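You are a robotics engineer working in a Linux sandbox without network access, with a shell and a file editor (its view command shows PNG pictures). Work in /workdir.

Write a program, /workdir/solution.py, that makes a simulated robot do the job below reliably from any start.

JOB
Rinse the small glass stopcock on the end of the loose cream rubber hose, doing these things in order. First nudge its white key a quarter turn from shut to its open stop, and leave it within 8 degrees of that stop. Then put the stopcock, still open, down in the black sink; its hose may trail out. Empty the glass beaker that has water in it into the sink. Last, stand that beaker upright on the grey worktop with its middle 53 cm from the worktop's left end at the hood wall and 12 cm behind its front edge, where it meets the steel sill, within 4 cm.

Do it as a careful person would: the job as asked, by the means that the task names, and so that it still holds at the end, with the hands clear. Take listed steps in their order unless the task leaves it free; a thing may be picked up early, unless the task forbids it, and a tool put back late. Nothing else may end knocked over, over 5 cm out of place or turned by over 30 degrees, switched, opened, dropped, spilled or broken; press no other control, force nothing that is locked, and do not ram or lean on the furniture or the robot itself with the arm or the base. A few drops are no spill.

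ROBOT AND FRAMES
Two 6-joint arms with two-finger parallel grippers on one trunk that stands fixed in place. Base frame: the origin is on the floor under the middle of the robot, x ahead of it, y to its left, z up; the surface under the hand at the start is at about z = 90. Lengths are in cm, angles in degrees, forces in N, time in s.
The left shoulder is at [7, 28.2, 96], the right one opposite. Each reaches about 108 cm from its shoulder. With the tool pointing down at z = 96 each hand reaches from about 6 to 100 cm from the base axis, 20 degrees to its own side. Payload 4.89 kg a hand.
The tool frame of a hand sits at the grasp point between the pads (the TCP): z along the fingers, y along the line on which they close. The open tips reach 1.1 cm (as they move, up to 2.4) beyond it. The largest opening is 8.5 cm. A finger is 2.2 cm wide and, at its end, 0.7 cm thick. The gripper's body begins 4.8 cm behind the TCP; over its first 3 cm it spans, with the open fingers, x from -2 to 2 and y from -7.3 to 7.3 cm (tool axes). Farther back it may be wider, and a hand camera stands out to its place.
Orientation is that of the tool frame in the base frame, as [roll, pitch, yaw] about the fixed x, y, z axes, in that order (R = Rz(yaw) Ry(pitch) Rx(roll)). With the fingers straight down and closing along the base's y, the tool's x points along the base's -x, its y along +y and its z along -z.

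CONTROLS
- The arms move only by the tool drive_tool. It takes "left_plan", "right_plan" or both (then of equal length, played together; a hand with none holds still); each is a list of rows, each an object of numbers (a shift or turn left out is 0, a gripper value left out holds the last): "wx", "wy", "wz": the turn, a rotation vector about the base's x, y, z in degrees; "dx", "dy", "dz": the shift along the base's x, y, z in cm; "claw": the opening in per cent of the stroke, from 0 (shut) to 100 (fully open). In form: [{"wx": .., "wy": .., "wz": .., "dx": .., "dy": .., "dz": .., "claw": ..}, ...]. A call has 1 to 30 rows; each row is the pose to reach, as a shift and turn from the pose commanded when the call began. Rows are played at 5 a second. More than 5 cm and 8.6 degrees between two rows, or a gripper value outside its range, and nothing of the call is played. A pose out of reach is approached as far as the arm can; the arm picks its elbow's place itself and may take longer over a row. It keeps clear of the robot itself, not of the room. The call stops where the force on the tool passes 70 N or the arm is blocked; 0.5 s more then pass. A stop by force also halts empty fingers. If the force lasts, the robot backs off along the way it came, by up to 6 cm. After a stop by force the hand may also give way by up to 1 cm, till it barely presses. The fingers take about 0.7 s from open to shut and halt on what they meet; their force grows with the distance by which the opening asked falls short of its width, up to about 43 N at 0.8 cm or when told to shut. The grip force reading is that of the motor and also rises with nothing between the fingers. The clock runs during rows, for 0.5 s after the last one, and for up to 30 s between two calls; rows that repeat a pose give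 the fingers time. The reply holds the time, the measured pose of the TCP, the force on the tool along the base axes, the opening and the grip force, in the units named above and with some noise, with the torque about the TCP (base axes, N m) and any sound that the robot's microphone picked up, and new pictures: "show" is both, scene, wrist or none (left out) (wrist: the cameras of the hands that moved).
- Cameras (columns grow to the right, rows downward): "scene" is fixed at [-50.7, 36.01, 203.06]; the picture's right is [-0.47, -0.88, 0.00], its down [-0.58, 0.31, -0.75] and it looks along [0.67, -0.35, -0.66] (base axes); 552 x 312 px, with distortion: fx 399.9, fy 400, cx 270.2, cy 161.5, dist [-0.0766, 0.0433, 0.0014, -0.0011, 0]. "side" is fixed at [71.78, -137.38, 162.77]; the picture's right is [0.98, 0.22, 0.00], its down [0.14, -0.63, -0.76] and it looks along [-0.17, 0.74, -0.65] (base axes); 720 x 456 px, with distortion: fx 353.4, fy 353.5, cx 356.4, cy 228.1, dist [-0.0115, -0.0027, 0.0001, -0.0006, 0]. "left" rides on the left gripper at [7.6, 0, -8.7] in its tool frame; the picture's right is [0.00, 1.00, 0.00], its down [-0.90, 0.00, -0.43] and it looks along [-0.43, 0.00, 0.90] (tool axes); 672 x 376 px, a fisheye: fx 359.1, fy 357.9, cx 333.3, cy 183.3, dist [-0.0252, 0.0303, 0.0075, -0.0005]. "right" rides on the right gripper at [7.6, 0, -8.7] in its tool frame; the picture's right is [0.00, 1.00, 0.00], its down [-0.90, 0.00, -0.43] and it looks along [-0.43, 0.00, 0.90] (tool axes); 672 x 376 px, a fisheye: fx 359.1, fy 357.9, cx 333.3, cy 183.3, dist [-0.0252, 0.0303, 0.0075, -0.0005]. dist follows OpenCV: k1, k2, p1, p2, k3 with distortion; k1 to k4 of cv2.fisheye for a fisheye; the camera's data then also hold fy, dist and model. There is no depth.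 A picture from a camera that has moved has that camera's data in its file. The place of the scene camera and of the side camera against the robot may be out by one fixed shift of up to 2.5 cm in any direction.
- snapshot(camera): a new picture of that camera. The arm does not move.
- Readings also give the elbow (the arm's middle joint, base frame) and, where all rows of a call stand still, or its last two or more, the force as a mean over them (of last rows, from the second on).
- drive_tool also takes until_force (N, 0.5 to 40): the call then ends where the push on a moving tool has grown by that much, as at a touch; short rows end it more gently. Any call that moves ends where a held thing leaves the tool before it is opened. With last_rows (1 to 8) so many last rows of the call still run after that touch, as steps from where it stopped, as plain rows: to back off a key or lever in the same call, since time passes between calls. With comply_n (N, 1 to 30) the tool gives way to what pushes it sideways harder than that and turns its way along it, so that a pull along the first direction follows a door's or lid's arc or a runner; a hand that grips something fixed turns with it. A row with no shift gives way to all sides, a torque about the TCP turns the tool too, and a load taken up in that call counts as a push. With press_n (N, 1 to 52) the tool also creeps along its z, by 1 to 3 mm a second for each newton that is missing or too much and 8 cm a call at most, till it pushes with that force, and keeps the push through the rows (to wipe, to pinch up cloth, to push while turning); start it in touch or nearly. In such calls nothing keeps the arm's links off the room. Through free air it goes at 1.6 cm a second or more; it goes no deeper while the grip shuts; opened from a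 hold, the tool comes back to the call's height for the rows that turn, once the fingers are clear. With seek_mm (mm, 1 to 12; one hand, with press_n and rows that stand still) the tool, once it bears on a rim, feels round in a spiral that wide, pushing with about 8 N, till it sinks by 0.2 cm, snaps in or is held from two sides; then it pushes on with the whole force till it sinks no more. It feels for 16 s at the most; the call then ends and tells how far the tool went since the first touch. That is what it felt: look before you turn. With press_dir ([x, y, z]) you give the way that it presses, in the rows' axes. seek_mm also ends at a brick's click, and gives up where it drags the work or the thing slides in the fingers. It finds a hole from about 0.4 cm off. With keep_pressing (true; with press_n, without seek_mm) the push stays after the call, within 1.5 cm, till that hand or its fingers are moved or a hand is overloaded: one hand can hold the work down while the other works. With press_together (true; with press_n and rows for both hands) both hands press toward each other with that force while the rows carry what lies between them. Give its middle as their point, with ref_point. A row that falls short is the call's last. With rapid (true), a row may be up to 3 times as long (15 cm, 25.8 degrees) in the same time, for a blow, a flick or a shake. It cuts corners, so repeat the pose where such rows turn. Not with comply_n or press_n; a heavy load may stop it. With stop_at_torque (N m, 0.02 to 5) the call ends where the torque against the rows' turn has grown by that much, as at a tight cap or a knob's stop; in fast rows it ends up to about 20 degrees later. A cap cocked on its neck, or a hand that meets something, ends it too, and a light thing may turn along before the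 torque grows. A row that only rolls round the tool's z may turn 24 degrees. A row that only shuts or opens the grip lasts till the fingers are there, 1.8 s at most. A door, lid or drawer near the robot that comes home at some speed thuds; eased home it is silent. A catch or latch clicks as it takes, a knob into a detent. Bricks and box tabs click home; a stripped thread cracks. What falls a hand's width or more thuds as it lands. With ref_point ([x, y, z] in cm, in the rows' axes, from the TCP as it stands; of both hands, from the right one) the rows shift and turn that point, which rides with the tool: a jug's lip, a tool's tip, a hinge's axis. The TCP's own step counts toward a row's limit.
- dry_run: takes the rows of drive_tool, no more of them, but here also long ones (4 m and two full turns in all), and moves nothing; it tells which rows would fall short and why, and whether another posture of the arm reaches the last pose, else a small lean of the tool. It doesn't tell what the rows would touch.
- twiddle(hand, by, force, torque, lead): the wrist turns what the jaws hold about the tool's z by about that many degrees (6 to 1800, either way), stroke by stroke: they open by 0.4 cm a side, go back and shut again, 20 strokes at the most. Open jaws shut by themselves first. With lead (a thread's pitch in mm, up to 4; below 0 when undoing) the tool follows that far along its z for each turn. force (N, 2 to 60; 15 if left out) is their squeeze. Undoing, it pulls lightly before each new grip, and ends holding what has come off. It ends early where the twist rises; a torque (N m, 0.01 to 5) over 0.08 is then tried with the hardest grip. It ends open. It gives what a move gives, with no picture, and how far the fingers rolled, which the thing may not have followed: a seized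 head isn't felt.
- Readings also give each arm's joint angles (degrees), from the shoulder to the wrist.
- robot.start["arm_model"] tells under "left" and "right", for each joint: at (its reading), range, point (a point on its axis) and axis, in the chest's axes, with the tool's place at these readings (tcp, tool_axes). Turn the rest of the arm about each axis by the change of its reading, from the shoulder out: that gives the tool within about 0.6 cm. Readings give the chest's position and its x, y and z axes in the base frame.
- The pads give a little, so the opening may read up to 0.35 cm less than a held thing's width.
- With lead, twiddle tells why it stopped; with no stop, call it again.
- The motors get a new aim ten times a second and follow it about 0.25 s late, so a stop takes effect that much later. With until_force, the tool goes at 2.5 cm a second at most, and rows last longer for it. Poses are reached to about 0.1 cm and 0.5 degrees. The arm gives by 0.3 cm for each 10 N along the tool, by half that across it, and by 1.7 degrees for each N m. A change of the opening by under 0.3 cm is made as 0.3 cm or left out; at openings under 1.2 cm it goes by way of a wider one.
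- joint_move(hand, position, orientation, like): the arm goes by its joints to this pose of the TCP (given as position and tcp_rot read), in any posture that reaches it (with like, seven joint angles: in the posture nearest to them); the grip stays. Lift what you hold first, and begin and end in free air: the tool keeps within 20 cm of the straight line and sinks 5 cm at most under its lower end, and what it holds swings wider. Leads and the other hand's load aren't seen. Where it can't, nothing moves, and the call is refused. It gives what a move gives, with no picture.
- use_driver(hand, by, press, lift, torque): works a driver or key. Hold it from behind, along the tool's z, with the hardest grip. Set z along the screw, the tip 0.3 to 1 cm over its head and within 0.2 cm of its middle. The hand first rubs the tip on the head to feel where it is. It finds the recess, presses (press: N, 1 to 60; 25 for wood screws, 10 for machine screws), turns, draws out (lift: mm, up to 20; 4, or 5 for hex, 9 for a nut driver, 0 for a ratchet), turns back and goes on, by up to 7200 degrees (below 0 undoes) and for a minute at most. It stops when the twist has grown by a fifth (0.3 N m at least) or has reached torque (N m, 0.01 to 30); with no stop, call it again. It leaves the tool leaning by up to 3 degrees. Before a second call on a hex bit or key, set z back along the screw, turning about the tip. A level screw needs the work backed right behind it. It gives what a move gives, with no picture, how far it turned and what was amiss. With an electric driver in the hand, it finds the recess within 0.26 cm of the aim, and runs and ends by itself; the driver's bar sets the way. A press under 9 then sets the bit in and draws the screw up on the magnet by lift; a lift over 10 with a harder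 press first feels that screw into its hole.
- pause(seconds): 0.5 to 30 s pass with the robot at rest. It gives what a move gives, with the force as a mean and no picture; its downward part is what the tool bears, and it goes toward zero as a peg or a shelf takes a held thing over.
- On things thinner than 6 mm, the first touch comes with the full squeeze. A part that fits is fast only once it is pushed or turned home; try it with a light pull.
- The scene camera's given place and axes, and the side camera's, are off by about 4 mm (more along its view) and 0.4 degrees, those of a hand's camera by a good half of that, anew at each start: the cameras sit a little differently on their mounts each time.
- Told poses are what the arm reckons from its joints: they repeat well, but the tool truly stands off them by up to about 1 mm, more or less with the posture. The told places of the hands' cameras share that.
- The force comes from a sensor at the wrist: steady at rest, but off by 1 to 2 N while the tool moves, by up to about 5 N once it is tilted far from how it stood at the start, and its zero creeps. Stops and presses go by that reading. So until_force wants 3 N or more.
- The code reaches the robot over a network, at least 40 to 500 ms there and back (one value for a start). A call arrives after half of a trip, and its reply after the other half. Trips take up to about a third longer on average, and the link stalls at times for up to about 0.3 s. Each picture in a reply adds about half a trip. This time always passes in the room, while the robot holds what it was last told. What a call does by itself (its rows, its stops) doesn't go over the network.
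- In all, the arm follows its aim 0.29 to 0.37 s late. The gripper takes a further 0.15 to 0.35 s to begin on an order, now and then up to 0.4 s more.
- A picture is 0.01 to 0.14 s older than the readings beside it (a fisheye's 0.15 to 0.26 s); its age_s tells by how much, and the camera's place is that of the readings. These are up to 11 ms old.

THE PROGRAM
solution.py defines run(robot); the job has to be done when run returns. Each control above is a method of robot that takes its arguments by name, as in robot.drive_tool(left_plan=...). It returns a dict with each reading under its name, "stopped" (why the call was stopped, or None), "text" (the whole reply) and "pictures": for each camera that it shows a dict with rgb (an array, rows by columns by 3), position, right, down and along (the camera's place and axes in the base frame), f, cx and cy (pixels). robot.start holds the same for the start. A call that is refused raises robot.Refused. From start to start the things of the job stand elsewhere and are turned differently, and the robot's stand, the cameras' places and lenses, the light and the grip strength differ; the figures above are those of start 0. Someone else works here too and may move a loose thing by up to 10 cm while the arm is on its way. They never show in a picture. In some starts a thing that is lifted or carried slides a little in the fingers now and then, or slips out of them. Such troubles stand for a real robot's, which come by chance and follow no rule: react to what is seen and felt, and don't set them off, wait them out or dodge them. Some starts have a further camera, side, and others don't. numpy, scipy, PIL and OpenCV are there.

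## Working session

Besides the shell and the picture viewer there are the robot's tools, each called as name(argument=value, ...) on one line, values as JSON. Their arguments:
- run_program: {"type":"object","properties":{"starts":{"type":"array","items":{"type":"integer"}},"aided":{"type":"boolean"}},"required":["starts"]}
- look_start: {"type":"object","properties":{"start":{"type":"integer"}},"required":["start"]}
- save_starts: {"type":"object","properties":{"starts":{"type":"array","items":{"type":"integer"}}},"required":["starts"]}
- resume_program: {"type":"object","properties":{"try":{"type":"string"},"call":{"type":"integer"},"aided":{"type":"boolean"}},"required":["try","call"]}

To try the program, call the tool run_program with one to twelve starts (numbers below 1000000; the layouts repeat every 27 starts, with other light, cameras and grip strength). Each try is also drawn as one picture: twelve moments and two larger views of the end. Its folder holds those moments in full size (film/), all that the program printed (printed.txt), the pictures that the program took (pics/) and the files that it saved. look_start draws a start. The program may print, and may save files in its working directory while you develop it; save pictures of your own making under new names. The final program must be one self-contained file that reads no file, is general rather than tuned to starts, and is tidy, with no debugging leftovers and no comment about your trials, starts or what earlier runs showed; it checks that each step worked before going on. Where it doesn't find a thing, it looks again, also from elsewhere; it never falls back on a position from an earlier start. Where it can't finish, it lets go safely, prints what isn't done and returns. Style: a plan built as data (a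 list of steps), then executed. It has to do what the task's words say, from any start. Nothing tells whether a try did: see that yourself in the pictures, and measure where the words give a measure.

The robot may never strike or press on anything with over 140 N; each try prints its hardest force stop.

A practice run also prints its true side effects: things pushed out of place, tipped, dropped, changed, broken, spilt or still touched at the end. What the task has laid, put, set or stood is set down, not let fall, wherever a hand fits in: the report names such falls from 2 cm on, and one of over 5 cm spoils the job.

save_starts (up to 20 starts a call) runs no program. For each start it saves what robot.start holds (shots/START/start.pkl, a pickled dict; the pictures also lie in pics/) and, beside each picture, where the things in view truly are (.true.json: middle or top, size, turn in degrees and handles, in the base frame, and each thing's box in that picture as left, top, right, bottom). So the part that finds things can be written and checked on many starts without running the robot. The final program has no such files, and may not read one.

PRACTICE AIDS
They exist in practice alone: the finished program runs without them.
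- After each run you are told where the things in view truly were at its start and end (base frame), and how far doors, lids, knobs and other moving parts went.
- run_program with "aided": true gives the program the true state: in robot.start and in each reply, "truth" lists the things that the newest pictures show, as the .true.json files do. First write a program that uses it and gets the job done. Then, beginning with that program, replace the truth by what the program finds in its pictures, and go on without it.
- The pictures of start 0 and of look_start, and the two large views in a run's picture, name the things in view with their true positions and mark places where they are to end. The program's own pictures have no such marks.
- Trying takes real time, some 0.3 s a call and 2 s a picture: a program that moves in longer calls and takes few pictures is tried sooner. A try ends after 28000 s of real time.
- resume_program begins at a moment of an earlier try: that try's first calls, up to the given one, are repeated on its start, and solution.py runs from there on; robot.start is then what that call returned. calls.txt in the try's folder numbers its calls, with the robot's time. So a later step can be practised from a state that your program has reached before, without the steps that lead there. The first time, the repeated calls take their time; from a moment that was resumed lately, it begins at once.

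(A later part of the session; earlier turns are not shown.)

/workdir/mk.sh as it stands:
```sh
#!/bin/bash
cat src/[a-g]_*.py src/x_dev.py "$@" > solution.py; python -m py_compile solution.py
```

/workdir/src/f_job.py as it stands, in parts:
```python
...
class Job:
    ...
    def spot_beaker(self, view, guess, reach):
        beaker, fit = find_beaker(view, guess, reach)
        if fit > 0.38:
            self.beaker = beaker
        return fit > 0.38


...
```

```bash
cd /workdir; cut -c1-170 runs/009_start47/log.txt; ls runs/009_start47; cat runs/009_start47/printed.txt
```

```text
c1 t1.9 survey l [38.0, 25.0, 128.04] F [0.4, 0.0, -0.4] o 8.5 
c3 snap 1 left survey TRUE key [49.9, -15.8, 92.2] 0.0 yaw -59.0 tilt 0 bk [50.0, 13.0, 95.6]
    camera_shift ([0.16, -0.16, -0.28], 0.62)
    find_hood ([67.75, 38.23, 0.0], [0.13, 32.7, 14.7])
c4 t4.4 seek_stopcock.travel r [39.94, -13.81, 122.96] F [0.1, 0.2, 0.0] o 8.5 
c6 snap 2 right survey.seek_stopcock TRUE key [49.9, -15.8, 92.2] 0.0 yaw -59.0 tilt 0 bk [50.0, 13.0, 95.6]
    camera_shift ([-0.17, 0.49, -0.04], 0.94)
    find_stopcock ('collar', [46.26, -10.5], 'key', [49.71, -16.0], 'yaw', -57.9, 'turned', -1.1)
    trace_hose (22, 32)
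c7 t7.5 seek_beaker.travel l [45.79, 22.13, 126.0] F [0.1, 0.0, 0.3] o 8.5 
c9 snap 3 left survey.seek_beaker TRUE key [49.9, -15.8, 92.2] 0.0 yaw -59.0 tilt 0 bk [50.0, 13.0, 95.6]
    camera_shift ([0.16, -0.16, -0.28], 0.6)
    find_beaker ([49.95, 13.1], 0.52)
    plan_key_turn (2.5, 'left', (35, 0, False), (2, 10, 0))
c10 t12.8 park.travel r [39.9, -49.81, 120.03] F [-0.7, 0.6, 0.1] o 0.0 
c11 t16.1 close_look.travel l [48.78, -14.67, 107.01] F [0.6, 0.3, -0.4] o 8.5 
c13 snap 4 left open_key.close_look TRUE key [49.9, -15.8, 92.2] 0.0 yaw -59.0 tilt 0 bk [50.0, 13.0, 95.6]
    camera_shift ([0.14, -0.22, -0.31], 1.0)
    find_stopcock ('collar', [46.43, -10.22], 'key', [49.83, -15.82], 'yaw', -58.8, 'turned', 1.8)
    trace_hose (4, -2)
c15 snap 5 right open_key.close_look TRUE key [49.9, -15.8, 92.2] 0.0 yaw -59.0 tilt 0 bk [50.0, 13.0, 95.6]
    find_beaker ([60.75, 1.78], 0.1)
    find_beaker ([59.55, 7.42], 0.06)
c16 t21.4 grasp_collar.travel l [45.82, -9.27, 97.74] F [-0.3, -0.9, 1.1] o 3.43 
c18 snap 6 left open_key.grasp_collar TRUE key [49.9, -15.8, 92.2] 0.0 yaw -59.0 tilt 0 bk [50.0, 13.0, 95.6]
c19 t25.5 open_key.grasp_collar l [45.85, -9.3, 92.68] F [-0.8, -0.4, 1.0] o 3.43 
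c20 t26.9 open_key.grasp_collar l [45.84, -9.29, 92.69] F [-0.9, -0.5, 1.0] o 1.72 
c21 t31.9 view_key.travel r [49.58, -18.72, 102.45] F [-0.4, 0.0, 0.6] o 0.0 
c22 t33.2 view_key.travel r [50.67, -15.14, 100.47] F [-0.7, -0.2, 0.2] o 0.0 
c24 snap 7 right open_key.view_key TRUE key [49.8, -15.8, 92.2] 0.0 yaw -58.0 tilt 0 bk [50.0, 13.0, 95.6]
c25 t35.8 open_key.nudge r [52.34, -16.34, 97.52] F [-0.5, 0.8, 0.9] o 0.0 
c26 t37.9 open_key.nudge r [52.32, -16.32, 95.51] F [-0.1, 0.2, 1.2] o 0.0 
c27 t41.2 open_key.nudge r [50.96, -15.0, 95.54] F [0.8, 0.1, 0.4] o 0.0 
c28 t43.7 open_key.nudge r [50.72, -15.18, 95.56] F [2.7, 2.8, -0.3] o 0.0 
c29 t44.6 open_key.nudge r [51.11, -14.91, 95.53] F [-0.4, 0.2, 0.5] o 0.0 
c30 t45.5 open_key.nudge r [51.11, -14.91, 98.46] F [-0.4, 0.4, -0.1] o 0.0 
c31 t46.4 view_key.travel r [50.67, -15.26, 100.5] F [-0.1, 0.2, 0.0] o 0.0 
c33 snap 8 right open_key.view_key TRUE key [49.8, -15.8, 92.2] 90.0 yaw -59.0 tilt 0 bk [50.0, 13.0, 95.6]
c34 t53.0 park.travel r [40.86, -46.82, 118.33] F [-0.2, 0.8, 0.3] o 0.0 
c35 t54.2 park.travel r [39.91, -49.85, 120.03] F [-0.1, 0.5, -0.1] o 0.0 
c36 t55.5 open_key l [45.83, -9.27, 92.69] F [-0.3, -1.0, 0.8] o 3.35 
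c37 t57.4 open_key l [45.82, -9.27, 99.68] F [-0.3, -0.4, -0.2] o 3.35 
    plan_laying ((0, 10, False), [67.35, 38.83, 78.35], [160.0, 0.0, 135.0])
c38 t61.8 close_look.travel l [49.1, -14.73, 106.99] F [0.4, 0.3, -0.2] o 8.5 
c40 snap 9 left lay_stopcock.close_look TRUE key [49.8, -15.8, 92.2] 90.0 yaw -59.0 tilt 0 bk [50.0, 13.0, 95.6]
    find_stopcock ('collar', [46.42, -10.26], 'key', [49.77, -15.86], 'yaw', -59.1, 'turned', 91.1)
    trace_hose (4, -1)
c42 snap 10 right lay_stopcock.close_look TRUE key [49.8, -15.8, 92.2] 90.0 yaw -59.0 tilt 0 bk [50.0, 13.0, 95.6]
    find_beaker ([59.79, 1.9], 0.08)
    find_beaker ([59.63, 7.26], 0.06)
c43 t66.4 grasp_collar.travel l [46.17, -10.38, 97.72] F [0.2, -0.2, 0.2] o 3.39 
c45 snap 11 left lay_stopcock.grasp_collar TRUE key [49.8, -15.8, 92.2] 90.0 yaw -59.0 tilt 0 bk [50.0, 13.0, 95.6]
c46 t70.5 lay_stopcock.grasp_collar l [46.18, -10.38, 92.69] F [0.2, -0.4, -0.4] o 3.39 
c47 t71.8 lay_stopcock.grasp_collar l [46.17, -10.38, 92.69] F [-0.1, -0.4, -0.3] o 1.68 
c48 t73.9 lay_stopcock l [46.18, -10.37, 96.72] F [-0.6, -0.6, -1.8] o 1.68 
c49 t77.8 lay_stopcock l [46.17, -10.37, 127.98] F [0.2, -0.2, -2.0] o 1.68 
c50 t80.1 lay_stopcock l [36.82, 2.16, 132.99] F [-0.2, -0.2, -1.6] o 1.68 
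c51 t82.8 lay_stopcock l [36.86, 2.14, 132.97] F [-0.8, -0.3, -2.1] o 1.68 
c52 t86.1 lay_stopcock l [37.73, 33.16, 132.97] F [-0.3, -0.9, -2.1] o 1.68 
c53 t88.4 lay_stopcock l [45.73, 36.24, 118.0] F [-0.1, -0.8, -1.7] o 1.68 
c54 t91.1 lay_stopcock l [60.39, 38.83, 99.97] F [-0.4, -0.7, -1.3] o 1.68 
c55 t93.0 lay_stopcock l [65.35, 38.81, 91.99] F [-0.2, -0.4, -1.5] o 1.68 
c56 t98.0 lay_stopcock l [67.34, 38.86, 81.33] F [0.2, -0.9, -1.1] o 1.68 
c57 t101.4 lay_stopcock l [67.33, 38.82, 78.45] F [0.7, -0.3, -0.7] o 1.68 stopped in row 14 (left hand): the force on the tool changed by as much as was asked; the 
c58 t102.7 lay_stopcock l [67.32, 38.81, 78.5] F [0.6, -0.2, 1.3] o 3.43 
c59 t104.4 lay_stopcock l [67.28, 38.81, 80.45] F [-0.2, -0.6, -1.4] o 3.43 
c60 t106.5 lay_stopcock l [65.35, 38.82, 91.99] F [0.4, -0.6, -1.4] o 3.43 
c62 snap 12 left lay_stopcock TRUE key [77.0, 35.6, 76.8] 90.0 yaw -27.0 tilt 90 bk [50.0, 13.0, 95.6]
c63 t109.6 lay_stopcock l [60.33, 38.82, 99.99] F [-0.3, -0.4, -1.3] o 3.43 
c65 snap 13 left lay_stopcock TRUE key [77.0, 35.6, 76.8] 90.0 yaw -27.0 tilt 90 bk [50.0, 13.0, 95.6]
c66 t113.4 lay_stopcock.travel l [53.77, 31.22, 112.08] F [0.3, 0.4, -0.7] o 8.5 
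c68 snap 14 left lay_stopcock TRUE key [77.0, 35.6, 76.8] 90.0 yaw -27.0 tilt 90 bk [50.0, 13.0, 95.6]
c69 t116.7 park.travel l [43.8, 24.18, 124.02] F [0.4, 0.2, -1.0] o 0.0 
c71 snap 15 left empty_beaker.take_beaker TRUE key [77.0, 35.6, 76.8] 90.0 yaw -27.0 tilt 90 bk [50.0, 13.0, 95.6]
    find_beaker ([49.83, 12.82], 0.52)
c72 t121.9 empty_beaker.take_beaker r [49.89, -29.76, 118.01] F [1.2, 1.9, -1.8] o 0.0 
c73 t124.8 take_beaker.travel r [40.17, 1.29, 105.73] F [1.4, 1.8, -1.1] o 8.46 
c75 snap 16 right empty_beaker.take_beaker TRUE key [77.0, 35.6, 76.8] 90.0 yaw -27.0 tilt 90 bk [50.0, 13.0, 95.6]
    camera_shift ([-0.08, 0.49, -0.07], 0.83)
    find_beaker ([50.03, 13.02], 0.51)
c76 t128.0 take_beaker.travel r [43.65, 5.25, 97.82] F [1.2, 2.0, -0.8] o 8.46 
c78 snap 17 right empty_beaker.take_beaker TRUE key [77.0, 35.6, 76.8] 90.0 yaw -27.0 tilt 90 bk [50.0, 13.0, 95.6]
    camera_shift ([-0.07, 0.5, -0.09], 0.83)
    find_beaker ([49.99, 12.86], 0.48)
c79 t130.3 take_beaker.travel r [45.75, 7.83, 96.75] F [1.3, 1.9, -1.0] o 8.46 
c81 snap 18 right empty_beaker.take_beaker TRUE key [77.0, 35.6, 76.8] 90.0 yaw -27.0 tilt 90 bk [50.0, 13.0, 95.6]
    camera_shift ([-0.08, 0.45, -0.1], 0.83)
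    find_beaker ([49.99, 12.82], 0.5)
c82 t132.6 empty_beaker.take_beaker r [46.18, 8.16, 96.79] F [1.1, 1.8, -1.1] o 8.46 
c83 t136.2 empty_beaker.take_beaker r [49.97, 12.76, 96.83] F [0.9, 1.7, -1.2] o 8.46 
c84 t138.2 empty_beaker.take_beaker r [49.96, 12.76, 96.83] F [1.4, 1.5, -1.3] o 7.88 
c85 t140.1 empty_beaker.take_beaker r [49.98, 12.81, 98.32] F [1.1, 2.1, -4.9] o 7.88 
c86 t142.2 empty_beaker.take_beaker r [49.96, 12.77, 105.01] F [0.9, 2.3, -4.4] o 7.88 
c87 t146.3 empty_beaker r [70.67, 33.14, 104.94] F [1.2, 1.7, -4.9] o 7.88 
c88 t147.8 empty_beaker r [70.67, 33.13, 104.94] F [1.3, 1.5, -5.0] o 7.88 
c90 snap 19 right empty_beaker TRUE key [77.0, 35.6, 76.8] 90.0 yaw -27.0 tilt 90 bk [71.0, 33.4, 103.7]
c91 t154.3 empty_beaker r [71.51, 31.86, 105.01] F [1.7, 1.8, -4.7] o 7.88 
c92 t159.4 empty_beaker r [69.6, 34.57, 104.96] F [1.4, 1.6, -2.7] o 7.88 
c93 t161.1 empty_beaker r [68.78, 35.8, 104.98] F [1.5, 1.8, -2.9] o 7.88 
c94 t162.6 empty_beaker r [68.77, 35.8, 105.01] F [1.9, 1.9, -2.9] o 7.88 
c95 t164.2 empty_beaker r [68.77, 35.8, 105.01] F [1.4, 2.0, -2.9] o 7.88 
c96 t169.3 empty_beaker r [71.39, 32.13, 104.99] F [1.4, 1.6, -3.0] o 7.88 
c97 t170.8 empty_beaker r [70.67, 33.11, 104.98] F [1.8, 2.0, -2.9] o 7.88 
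c98 t172.4 empty_beaker r [70.67, 33.1, 104.98] F [1.7, 1.8, -2.9] o 7.88 
c99 t177.5 stand_beaker.put_beaker_down r [47.63, 0.45, 104.95] F [1.2, 2.5, -2.2] o 7.88 
c100 t178.5 stand_beaker.put_beaker_down r [47.13, -0.12, 104.99] F [1.1, 2.3, -2.8] o 7.88 
c102 snap 20 right stand_beaker.put_beaker_down TRUE key [77.0, 35.6, 76.8] 90.0 yaw -27.0 tilt 90 bk [47.3, 0.1, 103.7]
c103 t184.8 stand_beaker.put_beaker_down r [47.15, -0.11, 98.85] F [1.1, 1.8, -1.8] o 7.88 
c104 t187.2 stand_beaker.put_beaker_down r [47.18, -0.13, 96.85] F [1.4, 2.6, -0.2] o 7.88 stopped in row 9 (right hand): the force on the tool changed by as much as was 
c105 t188.6 stand_beaker.put_beaker_down r [47.17, -0.13, 96.85] F [1.1, 2.2, -0.5] o 8.5 
c106 t191.7 stand_beaker.put_beaker_down r [41.41, -7.04, 96.8] F [1.7, 2.6, -1.2] o 8.5 
c107 t193.4 stand_beaker.put_beaker_down r [38.81, -10.12, 105.84] F [1.2, 2.2, -1.3] o 8.5 
c109 snap 21 right stand_beaker TRUE key [77.0, 35.6, 76.8] 90.0 yaw -27.0 tilt 90 bk [47.3, 0.0, 95.6]
    camera_shift ([-0.12, 0.48, -0.04], 0.85)
    find_beaker ([47.46, 0.08], 0.35)
calls.txt
film
film.png
log.txt
pics
printed.txt
snap_01_survey.pkl
snap_02_seek_stopcock.pkl
snap_03_seek_beaker.pkl
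snap_04_close_look.pkl
snap_05_close_look.pkl
snap_06_grasp_collar.pkl
snap_07_view_key.pkl
snap_08_view_key.pkl
snap_09_close_look.pkl
snap_10_close_look.pkl
snap_11_grasp_collar.pkl
snap_12_lay_stopcock.pkl
snap_13_lay_stopcock.pkl
snap_14_lay_stopcock.pkl
snap_15_take_beaker.pkl
snap_16_take_beaker.pkl
snap_17_take_beaker.pkl
snap_18_take_beaker.pkl
snap_19_empty_beaker.pkl
snap_20_put_beaker_down.pkl
snap_21_stand_beaker.pkl
solution.py
Could not stand the beaker at its place: the beaker does not stand at its place.
```

```bash
cd /workdir; sed -i 's/fit > 0.38/fit > 0.33/g' src/f_job.py && ./mk.sh && timeout 500 python mock.py 0 1 2>&1 | tail -5; nproc
```

```text
Done.
0 t 196 cpu 9 {} 
Done.
1 t 170 cpu 3 {} 
2
```

run_program(starts=[81,82,99,100,92,98,87,96,106,107], aided=true)

```text
start 81: the program ran to its end; ended at 261 s after 125 calls; force stops 0; side effects: none; picture: runs/010_start81/film.png
truly, at the start (base frame, cm): stopcock key middle [48.4, -0.2, 93.0], turned to 0.0 degrees (shut 0.0, open 90.0); glass stopcock middle [50.3, 2.6, 91.1], turned 55.0 degrees; cup sink top [68.0, 38.0, 75.7], turned -90.0 degrees; tall beaker middle [55.1, 15.7, 95.6], turned 105.0 degrees; cup sink middle [68.0, 38.0, 80.7], turned -90.0 degrees; hood worktop front top [47.5, -50.0, 90.0], turned -90.0 degrees; hood light switch middle [25.2, 58.0, 130.1], turned to 11.0 degrees (shut -11.0, open 11.0); tube cap middle [70.7, 2.8, 100.3], turned -90.0 degrees; spare hose middle [66.1, -4.7, 92.8]; tube cap middle [69.7, 7.1, 100.3], turned -90.0 degrees; stirring rod middle [63.3, 5.0, 90.3], turned -94.0 degrees; assay tube middle [70.7, 2.8, 95.5], turned -90.0 degrees; sponge middle [71.0, 20.5, 91.6]; assay tube middle [69.7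, 7.1, 95.5], turned -90.0 degrees; evaporating basin middle [71.0, -13.0, 91.8], turned -90.0 degrees; small rack middle [72.0, 2.0, 92.6], turned -77.0 degrees
truly, at the end (base frame, cm): glass stopcock middle [63.5, 41.6, 79.8], turned -81.0 degrees; cup sink top [68.0, 38.0, 75.7], turned -90.0 degrees; tall beaker middle [47.3, 0.2, 95.6], turned 113.0 degrees; cup sink middle [68.0, 38.0, 80.7], turned -90.0 degrees; hood worktop front top [47.5, -50.0, 90.0], turned -90.0 degrees; hood light switch middle [25.2, 58.0, 130.1], turned to 11.0 degrees (shut -11.0, open 11.0); spare hose middle [48.4, 44.0, 90.4]; tube cap middle [71.8, 2.1, 100.3], turned -80.0 degrees; hood fan switch middle [25.2, 58.0, 115.1], turned to 11.0 degrees (shut -11.0, open 11.0); tube cap middle [70.1, 6.2, 100.3], turned -80.0 degrees; stirring rod middle [63.5, 5.0, 90.4], turned -94.0 degrees; evaporating basin middle [71.0, -13.0, 91.8], turned -90.0 degrees; assay tube middle [71.8, 2.1, 95.5], turned -80.0 degrees; assay tube middle [70.1, 6.2, 95.5], turned -80.0 degrees; sponge middle [71.0, 20.5, 91.6]
truly, parts that move: stopcock key turns from 0 (shut) to 90 (open) degrees: 0 at the start, 0 to 90 on the way, 90 at the end; hood light switch turns from -11 (shut) to 11 (open) degrees: 11 at the start, 11 to 11 on the way, 11 at the end; hood fan switch turns from -11 (shut) to 11 (open) degrees: 11 at the start, 11 to 11 on the way, 11 at the end; battery balance tare key slides from 0 (shut) to 2 (open) mm: -0 at the start, -0 to -0 on the way, -0 at the end; water tap lever turns from 0 (shut) to 80 (open) degrees: 0 at the start, 0 to 0 on the way, 0 at the end
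Done.

start 82: the program ran to its end; ended at 204 s after 110 calls; force stops 0; side effects: none; picture: runs/010_start82/film.png
truly, at the start (base frame, cm): stopcock key middle [60.0, -11.3, 93.0], turned to 0.0 degrees (shut 0.0, open 90.0); glass stopcock middle [59.8, -7.9, 91.1], turned 93.0 degrees; cup sink top [73.0, 33.0, 75.7], turned -90.0 degrees; tall beaker middle [58.1, 11.3, 95.6], turned 69.0 degrees; cup sink middle [73.0, 33.0, 80.7], turned -90.0 degrees; hood worktop front top [52.5, -55.0, 90.0], turned -90.0 degrees; tube cap middle [75.7, -2.2, 100.3], turned -90.0 degrees; tube cap middle [74.7, 2.1, 100.3], turned -90.0 degrees; evaporating basin middle [76.0, -18.0, 91.8], turned -90.0 degrees; hood fan switch middle [30.2, 53.0, 115.1], turned to 11.0 degrees (shut -11.0, open 11.0); hood light switch middle [30.2, 53.0, 130.1], turned to 11.0 degrees (shut -11.0, open 11.0); assay tube middle [75.7, -2.2, 95.5], turned -90.0 degrees; stirring rod middle [68.3, 0.0, 90.3], turned -94.0 degrees; assay tube middle [74.7, 2.1, 95.5], turned -90.0 degrees; spare hose middle [44.6, 7.0, 89.7]; small rack middle [77.0, -3.0, 92.6], turned -77.0 degrees
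truly, at the end (base frame, cm): stopcock key middle [81.2, 29.2, 78.2], turned to 90.0 degrees (shut 0.0, open 90.0); glass stopcock middle [77.7, 30.6, 77.2], turned 133.0 degrees; cup sink top [73.0, 33.0, 75.7], turned -90.0 degrees; tall beaker middle [52.0, -5.2, 95.6], turned 65.0 degrees; cup sink middle [73.0, 33.0, 80.7], turned -90.0 degrees; hood worktop front top [52.5, -55.0, 90.0], turned -90.0 degrees; tube cap middle [75.7, -2.2, 100.3], turned -90.0 degrees; tube cap middle [74.7, 2.1, 100.3], turned -90.0 degrees; hood light switch middle [30.2, 53.0, 130.1], turned to 11.0 degrees (shut -11.0, open 11.0); hood fan switch middle [30.2, 53.0, 115.1], turned to 11.0 degrees (shut -11.0, open 11.0); stirring rod middle [68.3, 0.0, 90.3], turned -94.0 degrees; assay tube middle [75.7, -2.2, 95.5], turned -90.0 degrees; spare hose middle [62.4, 31.6, 86.8]; evaporating basin middle [76.0, -18.0, 91.8], turned -90.0 degrees; assay tube middle [74.7, 2.1, 95.5], turned -90.0 degrees; sponge middle [76.0, 15.5, 91.6]
truly, parts that move: stopcock key turns from 0 (shut) to 90 (open) degrees: 0 at the start, 0 to 90 on the way, 90 at the end; hood fan switch turns from -11 (shut) to 11 (open) degrees: 11 at the start, 11 to 11 on the way, 11 at the end; hood light switch turns from -11 (shut) to 11 (open) degrees: 11 at the start, 11 to 11 on the way, 11 at the end; battery balance tare key slides from 0 (shut) to 2 (open) mm: -0 at the start, -0 to -0 on the way, -0 at the end; water tap lever turns from 0 (shut) to 80 (open) degrees: 0 at the start, 0 to 0 on the way, 0 at the end
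Done.

start 99: the program ran to its end; ended at 198 s after 109 calls; force stops 0; side effects: none; picture: runs/010_start99/film.png
truly, at the start (base frame, cm): stopcock key middle [50.4, 4.0, 93.0], turned to 0.0 degrees (shut 0.0, open 90.0); glass stopcock middle [53.7, 3.1, 91.1], turned -15.0 degrees; cup sink top [68.0, 38.0, 75.7], turned -90.0 degrees; tall beaker middle [56.9, 15.7, 95.6], turned 1.0 degrees; cup sink middle [68.0, 38.0, 80.7], turned -90.0 degrees; hood worktop front top [47.5, -50.0, 90.0], turned -90.0 degrees; tube cap middle [70.7, 2.8, 100.3], turned -90.0 degrees; spare hose middle [63.0, -17.7, 91.4]; tube cap middle [69.7, 7.1, 100.3], turned -90.0 degrees; stirring rod middle [63.3, 5.0, 90.3], turned -94.0 degrees; sponge middle [71.0, 20.5, 91.6]; assay tube middle [70.7, 2.8, 95.5], turned -90.0 degrees; assay tube middle [69.7, 7.1, 95.5], turned -90.0 degrees
truly, at the end (base frame, cm): stopcock key middle [68.7, 41.5, 78.7], turned to 88.4 degrees (shut 0.0, open 90.0); glass stopcock middle [66.1, 38.6, 79.0], turned -112.0 degrees; cup sink top [68.0, 38.0, 75.7], turned -90.0 degrees; tall beaker middle [46.6, -0.3, 95.6], turned 3.0 degrees; cup sink middle [68.0, 38.0, 80.7], turned -90.0 degrees; hood worktop front top [47.5, -50.0, 90.0], turned -90.0 degrees; spare hose middle [48.6, 39.3, 91.4]; tube cap middle [70.7, 2.8, 100.3], turned -90.0 degrees; tube cap middle [69.7, 7.1, 100.3], turned -90.0 degrees; hood light switch middle [25.2, 58.0, 130.1], turned to 11.0 degrees (shut -11.0, open 11.0); hood fan switch middle [25.2, 58.0, 115.1], turned to 11.0 degrees (shut -11.0, open 11.0); stirring rod middle [63.3, 5.0, 90.3], turned -94.0 degrees; assay tube middle [70.7, 2.8, 95.5], turned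 -90.0 degrees; evaporating basin middle [71.0, -13.0, 91.8], turned -90.0 degrees; assay tube middle [69.7, 7.1, 95.5], turned -90.0 degrees; sponge middle [71.0, 20.5, 91.6]
truly, parts that move: stopcock key turns from 0 (shut) to 90 (open) degrees: 0 at the start, 0 to 88.4 on the way, 88.4 at the end; hood fan switch turns from -11 (shut) to 11 (open) degrees: 11 at the start, 11 to 11 on the way, 11 at the end; battery balance tare key slides from 0 (shut) to 2 (open) mm: -0 at the start, -0 to -0 on the way, -0 at the end; water tap lever turns from 0 (shut) to 80 (open) degrees: 0 at the start, 0 to 0 on the way, 0 at the end; hood light switch turns from -11 (shut) to 11 (open) degrees: 11 at the start, 11 to 11 on the way, 11 at the end
Done.

start 100: the program ran to its end; ended at 62 s after 35 calls; force stops 0; side effects: stopcock is still touched; spare hose is still touched; picture: runs/010_start100/film.png
truly, at the start (base frame, cm): stopcock key middle [59.5, -8.6, 93.0], turned to 0.0 degrees (shut 0.0, open 90.0); glass stopcock middle [59.1, -5.2, 91.1], turned 96.0 degrees; cup sink top [73.0, 33.0, 75.7], turned -90.0 degrees; tall beaker middle [53.3, 7.6, 95.6], turned -23.0 degrees; cup sink middle [73.0, 33.0, 80.7], turned -90.0 degrees; hood worktop front top [52.5, -55.0, 90.0], turned -90.0 degrees; spare hose middle [46.6, -0.2, 94.1]; tube cap middle [75.7, -2.2, 100.3], turned -90.0 degrees; tube cap middle [74.7, 2.1, 100.3], turned -90.0 degrees; evaporating basin middle [76.0, -18.0, 91.8], turned -90.0 degrees; assay tube middle [75.7, -2.2, 95.5], turned -90.0 degrees; stirring rod middle [68.3, 0.0, 90.3], turned -94.0 degrees; assay tube middle [74.7, 2.1, 95.5], turned -90.0 degrees; small rack middle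 [77.0, -3.0, 92.6], turned -77.0 degrees; medium beaker middle [73.0, -42.0, 94.8], turned -62.0 degrees; weighing boat middle [87.0, -23.5, 90.5], turned -105.0 degrees
truly, at the end (base frame, cm): stopcock key middle [62.8, -12.1, 93.6], turned to 0.0 degrees (shut 0.0, open 90.0); glass stopcock middle [62.6, -9.0, 91.3], turned 95.0 degrees; tall beaker middle [53.3, 7.6, 95.6], turned -23.0 degrees; cup sink middle [73.0, 33.0, 80.7], turned -90.0 degrees; hood worktop front top [52.5, -55.0, 90.0], turned -90.0 degrees; stirring rod middle [68.3, 0.0, 90.3], turned -94.0 degrees; assay tube middle [75.7, -2.2, 95.5], turned -90.0 degrees; assay tube middle [74.7, 2.1, 95.5], turned -90.0 degrees; small rack middle [77.0, -3.0, 92.6], turned -77.0 degrees; spare hose middle [49.2, -1.5, 93.5]; tube cap middle [75.7, -2.2, 100.3], turned -90.0 degrees; tube cap middle [74.7, 2.1, 100.3], turned -90.0 degrees; evaporating basin middle [76.0, -18.0, 91.8], turned -90.0 degrees; sponge middle [76.0, 15.5, 91.6]; box of nitrile gloves middle [92.0, -8.0, 93.3], turned -95.0 degrees; weighing boat middle [87.0, -23.5, 90.5], turned -105.0 degrees
truly, parts that move: stopcock key turns from 0 (shut) to 90 (open) degrees: 0 at the start, 0 to 0 on the way, 0 at the end; hood fan switch turns from -11 (shut) to 11 (open) degrees: 11 at the start, 11 to 11 on the way, 11 at the end; battery balance tare key slides from 0 (shut) to 2 (open) mm: -0 at the start, -0 to -0 on the way, -0 at the end
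Could not nudge the key to its open stop: the fingers do not hold the collar.

start 92: the program ran to its end; ended at 226 s after 113 calls; force stops 0; side effects: none; picture: runs/010_start92/film.png
truly, at the start (base frame, cm): stopcock key middle [52.6, -19.9, 93.0], turned to 0.0 degrees (shut 0.0, open 90.0); glass stopcock middle [50.1, -17.7, 91.1], turned 139.0 degrees; cup sink top [73.0, 43.0, 75.7], turned -90.0 degrees; tall beaker middle [58.3, 19.2, 95.6], turned -30.0 degrees; cup sink middle [73.0, 43.0, 80.7], turned -90.0 degrees; hood worktop front top [52.5, -45.0, 90.0], turned -90.0 degrees; tube cap middle [74.7, 12.1, 100.3], turned -90.0 degrees; sponge middle [76.0, 25.5, 91.6]; spare hose middle [33.1, 0.1, 86.9]; assay tube middle [74.7, 12.1, 95.5], turned -90.0 degrees; tube cap middle [75.7, 7.8, 100.3], turned -90.0 degrees; stirring rod middle [68.3, 10.0, 90.3], turned -94.0 degrees; assay tube middle [75.7, 7.8, 95.5], turned -90.0 degrees; evaporating basin middle [76.0, -8.0, 91.8], turned -90.0 degrees; small rack middle [77.0, 7.0, 92.6], turned -77.0 degrees; waste beaker middle [90.0, 24.0, 96.3], turned -50.0 degrees
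truly, at the end (base frame, cm): stopcock key middle [80.2, 42.1, 78.7], turned to 90.0 degrees (shut 0.0, open 90.0); glass stopcock middle [76.5, 43.2, 78.7], turned 163.0 degrees; cup sink top [73.0, 43.0, 75.7], turned -90.0 degrees; tall beaker middle [52.2, 4.9, 95.6], turned -38.0 degrees; cup sink middle [73.0, 43.0, 80.7], turned -90.0 degrees; hood worktop front top [52.5, -45.0, 90.0], turned -90.0 degrees; tube cap middle [75.7, 7.8, 100.3], turned -90.0 degrees; tube cap middle [74.7, 12.1, 100.3], turned -90.0 degrees; hood light switch middle [30.2, 63.0, 130.1], turned to 11.0 degrees (shut -11.0, open 11.0); hood fan switch middle [30.2, 63.0, 115.1], turned to 11.0 degrees (shut -11.0, open 11.0); stirring rod middle [68.3, 10.0, 90.3], turned -94.0 degrees; assay tube middle [75.7, 7.8, 95.5], turned -90.0 degrees; spare hose middle [56.3, 52.5, 90.7]; evaporating basin middle [76.0, -8.0, 91.8], turned -90.0 degrees; assay tube middle [74.7, 12.1, 95.5], turned -90.0 degrees; sponge middle [76.0, 25.5, 91.6]
truly, parts that move: stopcock key turns from 0 (shut) to 90 (open) degrees: 0 at the start, 0 to 90 on the way, 90 at the end; hood fan switch turns from -11 (shut) to 11 (open) degrees: 11 at the start, 11 to 11 on the way, 11 at the end; battery balance tare key slides from 0 (shut) to 2 (open) mm: -0 at the start, -0 to -0 on the way, -0 at the end; top drawer slides from 0 (shut) to 380 (open) mm: 0 at the start, 0 to 0 on the way, 0 at the end; water tap lever turns from 0 (shut) to 80 (open) degrees: 0 at the start, 0 to 0 on the way, 0 at the end; hood light switch turns from -11 (shut) to 11 (open) degrees: 11 at the start, 11 to 11 on the way, 11 at the end
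Done.

start 98: the program ran to its end; ended at 89 s after 58 calls; force stops 0; side effects: none; picture: runs/010_start98/film.png
truly, at the start (base frame, cm): stopcock key middle [41.7, 2.4, 93.0], turned to 0.0 degrees (shut 0.0, open 90.0); glass stopcock middle [38.3, 2.7, 91.1], turned 175.0 degrees; cup sink top [63.0, 38.0, 75.7], turned -90.0 degrees; tall beaker middle [50.3, 16.6, 95.6], turned 21.0 degrees; cup sink middle [63.0, 38.0, 80.7], turned -90.0 degrees; hood worktop front top [42.5, -50.0, 90.0], turned -90.0 degrees; tube cap middle [65.7, 2.8, 100.3], turned -90.0 degrees; tube cap middle [64.7, 7.1, 100.3], turned -90.0 degrees; assay tube middle [65.7, 2.8, 95.5], turned -90.0 degrees; assay tube middle [64.7, 7.1, 95.5], turned -90.0 degrees; stirring rod middle [58.3, 5.0, 90.3], turned -94.0 degrees; small rack middle [67.0, 2.0, 92.6], turned -77.0 degrees; evaporating basin middle [66.0, -13.0, 91.8], turned -90.0 degrees; sponge middle [66.0, 20.5, 91.6]; box of nitrile gloves middle [82.0, -3.0, 93.3], turned -95.0 degrees; spare hose middle [13.1, 8.6, 88.9]
truly, at the end (base frame, cm): stopcock key middle [41.7, 2.4, 93.0], turned to 0.0 degrees (shut 0.0, open 90.0); glass stopcock middle [38.3, 2.7, 91.1], turned 175.0 degrees; cup sink top [63.0, 38.0, 75.7], turned -90.0 degrees; tall beaker middle [50.3, 16.6, 95.6], turned 21.0 degrees; cup sink middle [63.0, 38.0, 80.7], turned -90.0 degrees; hood worktop front top [42.5, -50.0, 90.0], turned -90.0 degrees; medium beaker middle [63.0, -37.0, 94.8], turned -62.0 degrees; tube cap middle [64.7, 7.1, 100.3], turned -90.0 degrees; evaporating basin middle [66.0, -13.0, 91.8], turned -90.0 degrees; tube cap middle [65.7, 2.8, 100.3], turned -90.0 degrees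; assay tube middle [64.7, 7.1, 95.5], turned -90.0 degrees; sponge middle [66.0, 20.5, 91.6]; stirring rod middle [58.3, 5.0, 90.3], turned -94.0 degrees; teaspoon middle [58.5, -49.5, 90.7], turned -84.0 degrees; assay tube middle [65.7, 2.8, 95.5], turned -90.0 degrees
truly, parts that move: stopcock key turns from 0 (shut) to 90 (open) degrees: 0 at the start, 0 to 0 on the way, 0 at the end
Could not nudge the key to its open stop: the stopcock cannot be got at.

start 87: the program ran to its end; ended at 207 s after 111 calls; force stops 0; side effects: none; picture: runs/010_start87/film.png
truly, at the start (base frame, cm): stopcock key middle [50.6, -17.2, 93.0], turned to 0.0 degrees (shut 0.0, open 90.0); glass stopcock middle [50.6, -20.6, 91.1], turned -90.0 degrees; cup sink top [63.0, 38.0, 75.7], turned -90.0 degrees; tall beaker middle [45.9, 11.2, 95.6], turned -129.0 degrees; cup sink middle [63.0, 38.0, 80.7], turned -90.0 degrees; hood worktop front top [42.5, -50.0, 90.0], turned -90.0 degrees; tube cap middle [65.7, 2.8, 100.3], turned -90.0 degrees; tube cap middle [64.7, 7.1, 100.3], turned -90.0 degrees; sponge middle [66.0, 20.5, 91.6]; assay tube middle [65.7, 2.8, 95.5], turned -90.0 degrees; assay tube middle [64.7, 7.1, 95.5], turned -90.0 degrees; evaporating basin middle [66.0, -13.0, 91.8], turned -90.0 degrees; stirring rod middle [58.3, 5.0, 90.3], turned -94.0 degrees; small rack middle [67.0, 2.0, 92.6], turned -77.0 degrees; waste beaker middle [80.0, 19.0, 96.3], turned -50.0 degrees; water tap lever middle [82.0, 35.6, 96.4], turned to 0.0 degrees (shut 0.0, open 80.0)
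truly, at the end (base frame, cm): stopcock key middle [68.2, 35.7, 78.8], turned to 90.0 degrees (shut 0.0, open 90.0); glass stopcock middle [65.0, 37.8, 79.2], turned 157.0 degrees; cup sink top [63.0, 38.0, 75.7], turned -90.0 degrees; tall beaker middle [42.9, -0.3, 95.6], turned -127.0 degrees; cup sink middle [63.0, 38.0, 80.7], turned -90.0 degrees; hood worktop front top [42.5, -50.0, 90.0], turned -90.0 degrees; tube cap middle [65.7, 2.8, 100.3], turned -90.0 degrees; tube cap middle [64.7, 7.1, 100.3], turned -90.0 degrees; stirring rod middle [58.3, 5.0, 90.3], turned -94.0 degrees; hood light switch middle [20.2, 58.0, 130.1], turned to 11.0 degrees (shut -11.0, open 11.0); spare hose middle [44.1, 44.6, 90.0]; hood fan switch middle [20.2, 58.0, 115.1], turned to 11.0 degrees (shut -11.0, open 11.0); assay tube middle [65.7, 2.8, 95.5], turned -90.0 degrees; evaporating basin middle [66.0, -13.0, 91.8], turned -90.0 degrees; assay tube middle [64.7, 7.1, 95.5], turned -90.0 degrees; sponge middle [66.0, 20.5, 91.6]
truly, parts that move: stopcock key turns from 0 (shut) to 90 (open) degrees: 0 at the start, 0 to 90 on the way, 90 at the end; water tap lever turns from 0 (shut) to 80 (open) degrees: 0 at the start, 0 to 0 on the way, 0 at the end; battery balance tare key slides from 0 (shut) to 2 (open) mm: -0 at the start, -0 to -0 on the way, -0 at the end; hood light switch turns from -11 (shut) to 11 (open) degrees: 11 at the start, 11 to 11 on the way, 11 at the end; hood fan switch turns from -11 (shut) to 11 (open) degrees: 11 at the start, 11 to 11 on the way, 11 at the end
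Done.

start 96: the program ran to its end; ended at 226 s after 111 calls; force stops 0; side effects: none; picture: runs/010_start96/film.png
truly, at the start (base frame, cm): stopcock key middle [55.9, -15.9, 93.0], turned to 0.0 degrees (shut 0.0, open 90.0); glass stopcock middle [57.2, -19.0, 91.1], turned -67.0 degrees; cup sink top [68.0, 38.0, 75.7], turned -90.0 degrees; tall beaker middle [57.4, 17.5, 95.6], turned 87.0 degrees; cup sink middle [68.0, 38.0, 80.7], turned -90.0 degrees; hood worktop front top [47.5, -50.0, 90.0], turned -90.0 degrees; hood light switch middle [25.2, 58.0, 130.1], turned to 11.0 degrees (shut -11.0, open 11.0); tube cap middle [70.7, 2.8, 100.3], turned -90.0 degrees; tube cap middle [69.7, 7.1, 100.3], turned -90.0 degrees; evaporating basin middle [71.0, -13.0, 91.8], turned -90.0 degrees; assay tube middle [70.7, 2.8, 95.5], turned -90.0 degrees; sponge middle [71.0, 20.5, 91.6]; stirring rod middle [63.3, 5.0, 90.3], turned -94.0 degrees; assay tube middle [69.7, 7.1, 95.5], turned -90.0 degrees; medium beaker middle [68.0, -37.0, 94.8], turned -62.0 degrees; small rack middle [72.0, 2.0, 92.6], turned -77.0 degrees
truly, at the end (base frame, cm): stopcock key middle [76.2, 37.9, 78.7], turned to 90.0 degrees (shut 0.0, open 90.0); glass stopcock middle [72.3, 38.2, 78.8], turned 176.0 degrees; cup sink top [68.0, 38.0, 75.7], turned -90.0 degrees; tall beaker middle [47.4, 0.1, 95.6], turned 88.0 degrees; cup sink middle [68.0, 38.0, 80.7], turned -90.0 degrees; hood worktop front top [47.5, -50.0, 90.0], turned -90.0 degrees; tube cap middle [70.7, 2.8, 100.3], turned -90.0 degrees; tube cap middle [69.7, 7.1, 100.3], turned -90.0 degrees; hood light switch middle [25.2, 58.0, 130.1], turned to 11.0 degrees (shut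 -11.0, open 11.0); stirring rod middle [63.3, 5.0, 90.3], turned -94.0 degrees; spare hose middle [51.2, 45.2, 91.0]; hood fan switch middle [25.2, 58.0, 115.1], turned to 11.0 degrees (shut -11.0, open 11.0); assay tube middle [70.7, 2.8, 95.5], turned -90.0 degrees; evaporating basin middle [71.0, -13.0, 91.8], turned -90.0 degrees; assay tube middle [69.7, 7.1, 95.5], turned -90.0 degrees; sponge middle [71.0, 20.5, 91.6]
truly, parts that move: stopcock key turns from 0 (shut) to 90 (open) degrees: 0 at the start, 0 to 90 on the way, 90 at the end; hood light switch turns from -11 (shut) to 11 (open) degrees: 11 at the start, 11 to 11 on the way, 11 at the end; hood fan switch turns from -11 (shut) to 11 (open) degrees: 11 at the start, 11 to 11 on the way, 11 at the end; battery balance tare key slides from 0 (shut) to 2 (open) mm: -0 at the start, -0 to -0 on the way, -0 at the end; water tap lever turns from 0 (shut) to 80 (open) degrees: 0 at the start, 0 to 0 on the way, 0 at the end
Done.

start 106: the program ran to its end; ended at 222 s after 110 calls; force stops 0; side effects: none; picture: runs/010_start106/film.png
truly, at the start (base frame, cm): stopcock key middle [39.3, -3.0, 93.0], turned to 0.0 degrees (shut 0.0, open 90.0); glass stopcock middle [41.2, -0.2, 91.1], turned 54.0 degrees; cup sink top [63.0, 43.0, 75.7], turned -90.0 degrees; tall beaker middle [44.0, 16.7, 95.6], turned 178.0 degrees; cup sink middle [63.0, 43.0, 80.7], turned -90.0 degrees; hood worktop front top [42.5, -45.0, 90.0], turned -90.0 degrees; tube cap middle [65.7, 7.8, 100.3], turned -90.0 degrees; tube cap middle [64.7, 12.1, 100.3], turned -90.0 degrees; spare hose middle [56.6, -8.7, 91.4]; sponge middle [66.0, 25.5, 91.6]; assay tube middle [65.7, 7.8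, 95.5], turned -90.0 degrees; stirring rod middle [58.3, 10.0, 90.3], turned -94.0 degrees; assay tube middle [64.7, 12.1, 95.5], turned -90.0 degrees; water tap lever middle [82.0, 40.6, 96.4], turned to 0.0 degrees (shut 0.0, open 80.0); evaporating basin middle [66.0, -8.0, 91.8], turned -90.0 degrees; small rack middle [67.0, 7.0, 92.6], turned -77.0 degrees
truly, at the end (base frame, cm): stopcock key middle [63.5, 50.0, 78.3], turned to 86.8 degrees (shut 0.0, open 90.0); glass stopcock middle [62.0, 46.7, 77.2], turned -91.0 degrees; cup sink top [63.0, 43.0, 75.7], turned -90.0 degrees; tall beaker middle [42.0, 5.1, 95.6], turned -178.0 degrees; cup sink middle [63.0, 43.0, 80.7], turned -90.0 degrees; hood worktop front top [42.5, -45.0, 90.0], turned -90.0 degrees; tube cap middle [64.7, 12.1, 100.3], turned -90.0 degrees; tube cap middle [65.7, 7.8, 100.3], turned -90.0 degrees; spare hose middle [48.8, 45.1, 89.4]; hood light switch middle [20.2, 63.0, 130.1], turned to 11.0 degrees (shut -11.0, open 11.0); hood fan switch middle [20.2, 63.0, 115.1], turned to 11.0 degrees (shut -11.0, open 11.0); stirring rod middle [58.3, 10.0, 90.3], turned -94.0 degrees; assay tube middle [65.7, 7.8, 95.5], turned -90.0 degrees; assay tube middle [64.7, 12.1, 95.5], turned -90.0 degrees; evaporating basin middle [66.0, -8.0, 91.8], turned -90.0 degrees; sponge middle [66.0, 25.5, 91.6]
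truly, parts that move: stopcock key turns from 0 (shut) to 90 (open) degrees: 0 at the start, 0 to 86.8 on the way, 86.8 at the end; water tap lever turns from 0 (shut) to 80 (open) degrees: 0 at the start, 0 to 0 on the way, 0 at the end; battery balance tare key slides from 0 (shut) to 2 (open) mm: -0 at the start, -0 to -0 on the way, -0 at the end; hood light switch turns from -11 (shut) to 11 (open) degrees: 11 at the start, 11 to 11 on the way, 11 at the end; hood fan switch turns from -11 (shut) to 11 (open) degrees: 11 at the start, 11 to 11 on the way, 11 at the end
Done.

start 107: the program ran to its end; ended at 226 s after 111 calls; force stops 0; side effects: none; picture: runs/010_start107/film.png
truly, at the start (base frame, cm): stopcock key middle [45.1, -15.4, 93.0], turned to 0.0 degrees (shut 0.0, open 90.0); glass stopcock middle [46.1, -12.1, 91.1], turned 74.0 degrees; cup sink top [63.0, 43.0, 75.7], turned -90.0 degrees; tall beaker middle [52.4, 20.2, 95.6], turned -87.0 degrees; cup sink middle [63.0, 43.0, 80.7], turned -90.0 degrees; hood worktop front top [42.5, -45.0, 90.0], turned -90.0 degrees; tube cap middle [64.7, 12.1, 100.3], turned -90.0 degrees; sponge middle [66.0, 25.5, 91.6]; tube cap middle [65.7, 7.8, 100.3], turned -90.0 degrees; assay tube middle [64.7, 12.1, 95.5], turned -90.0 degrees; spare hose middle [59.2, -16.3, 92.1]; assay tube middle [65.7, 7.8, 95.5], turned -90.0 degrees; stirring rod middle [58.3, 10.0, 90.3], turned -94.0 degrees; evaporating basin middle [66.0, -8.0, 91.8], turned -90.0 degrees; small rack middle [67.0, 7.0, 92.6], turned -77.0 degrees; waste beaker middle [80.0, 24.0, 96.3], turned -50.0 degrees
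truly, at the end (base frame, cm): stopcock key middle [61.9, 50.1, 78.5], turned to 90.0 degrees (shut 0.0, open 90.0); glass stopcock middle [61.2, 46.5, 77.2], turned -78.0 degrees; cup sink top [63.0, 43.0, 75.7], turned -90.0 degrees; tall beaker middle [42.4, 4.9, 95.6], turned -85.0 degrees; cup sink middle [63.0, 43.0, 80.7], turned -90.0 degrees; hood worktop front top [42.5, -45.0, 90.0], turned -90.0 degrees; tube cap middle [64.7, 12.1, 100.3], turned -90.0 degrees; tube cap middle [65.7, 7.8, 100.3], turned -90.0 degrees; hood light switch middle [20.2, 63.0, 130.1], turned to 11.0 degrees (shut -11.0, open 11.0); hood fan switch middle [20.2, 63.0, 115.1], turned to 11.0 degrees (shut -11.0, open 11.0); spare hose middle [50.9, 44.4, 88.6]; stirring rod middle [58.3, 10.0, 90.3], turned -94.0 degrees; assay tube middle [65.7, 7.8, 95.5], turned -90.0 degrees; assay tube middle [64.7, 12.1, 95.5], turned -90.0 degrees; evaporating basin middle [66.0, -8.0, 91.8], turned -90.0 degrees; sponge middle [66.0, 25.5, 91.6]
truly, parts that move: stopcock key turns from 0 (shut) to 90 (open) degrees: 0 at the start, 0 to 90 on the way, 90 at the end; battery balance tare key slides from 0 (shut) to 2 (open) mm: -0 at the start, -0 to -0 on the way, -0 at the end; water tap lever turns from 0 (shut) to 80 (open) degrees: 0 at the start, 0 to 0 on the way, 0 at the end; hood light switch turns from -11 (shut) to 11 (open) degrees: 11 at the start, 11 to 11 on the way, 11 at the end; hood fan switch turns from -11 (shut) to 11 (open) degrees: 11 at the start, 11 to 11 on the way, 11 at the end
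Done.
```

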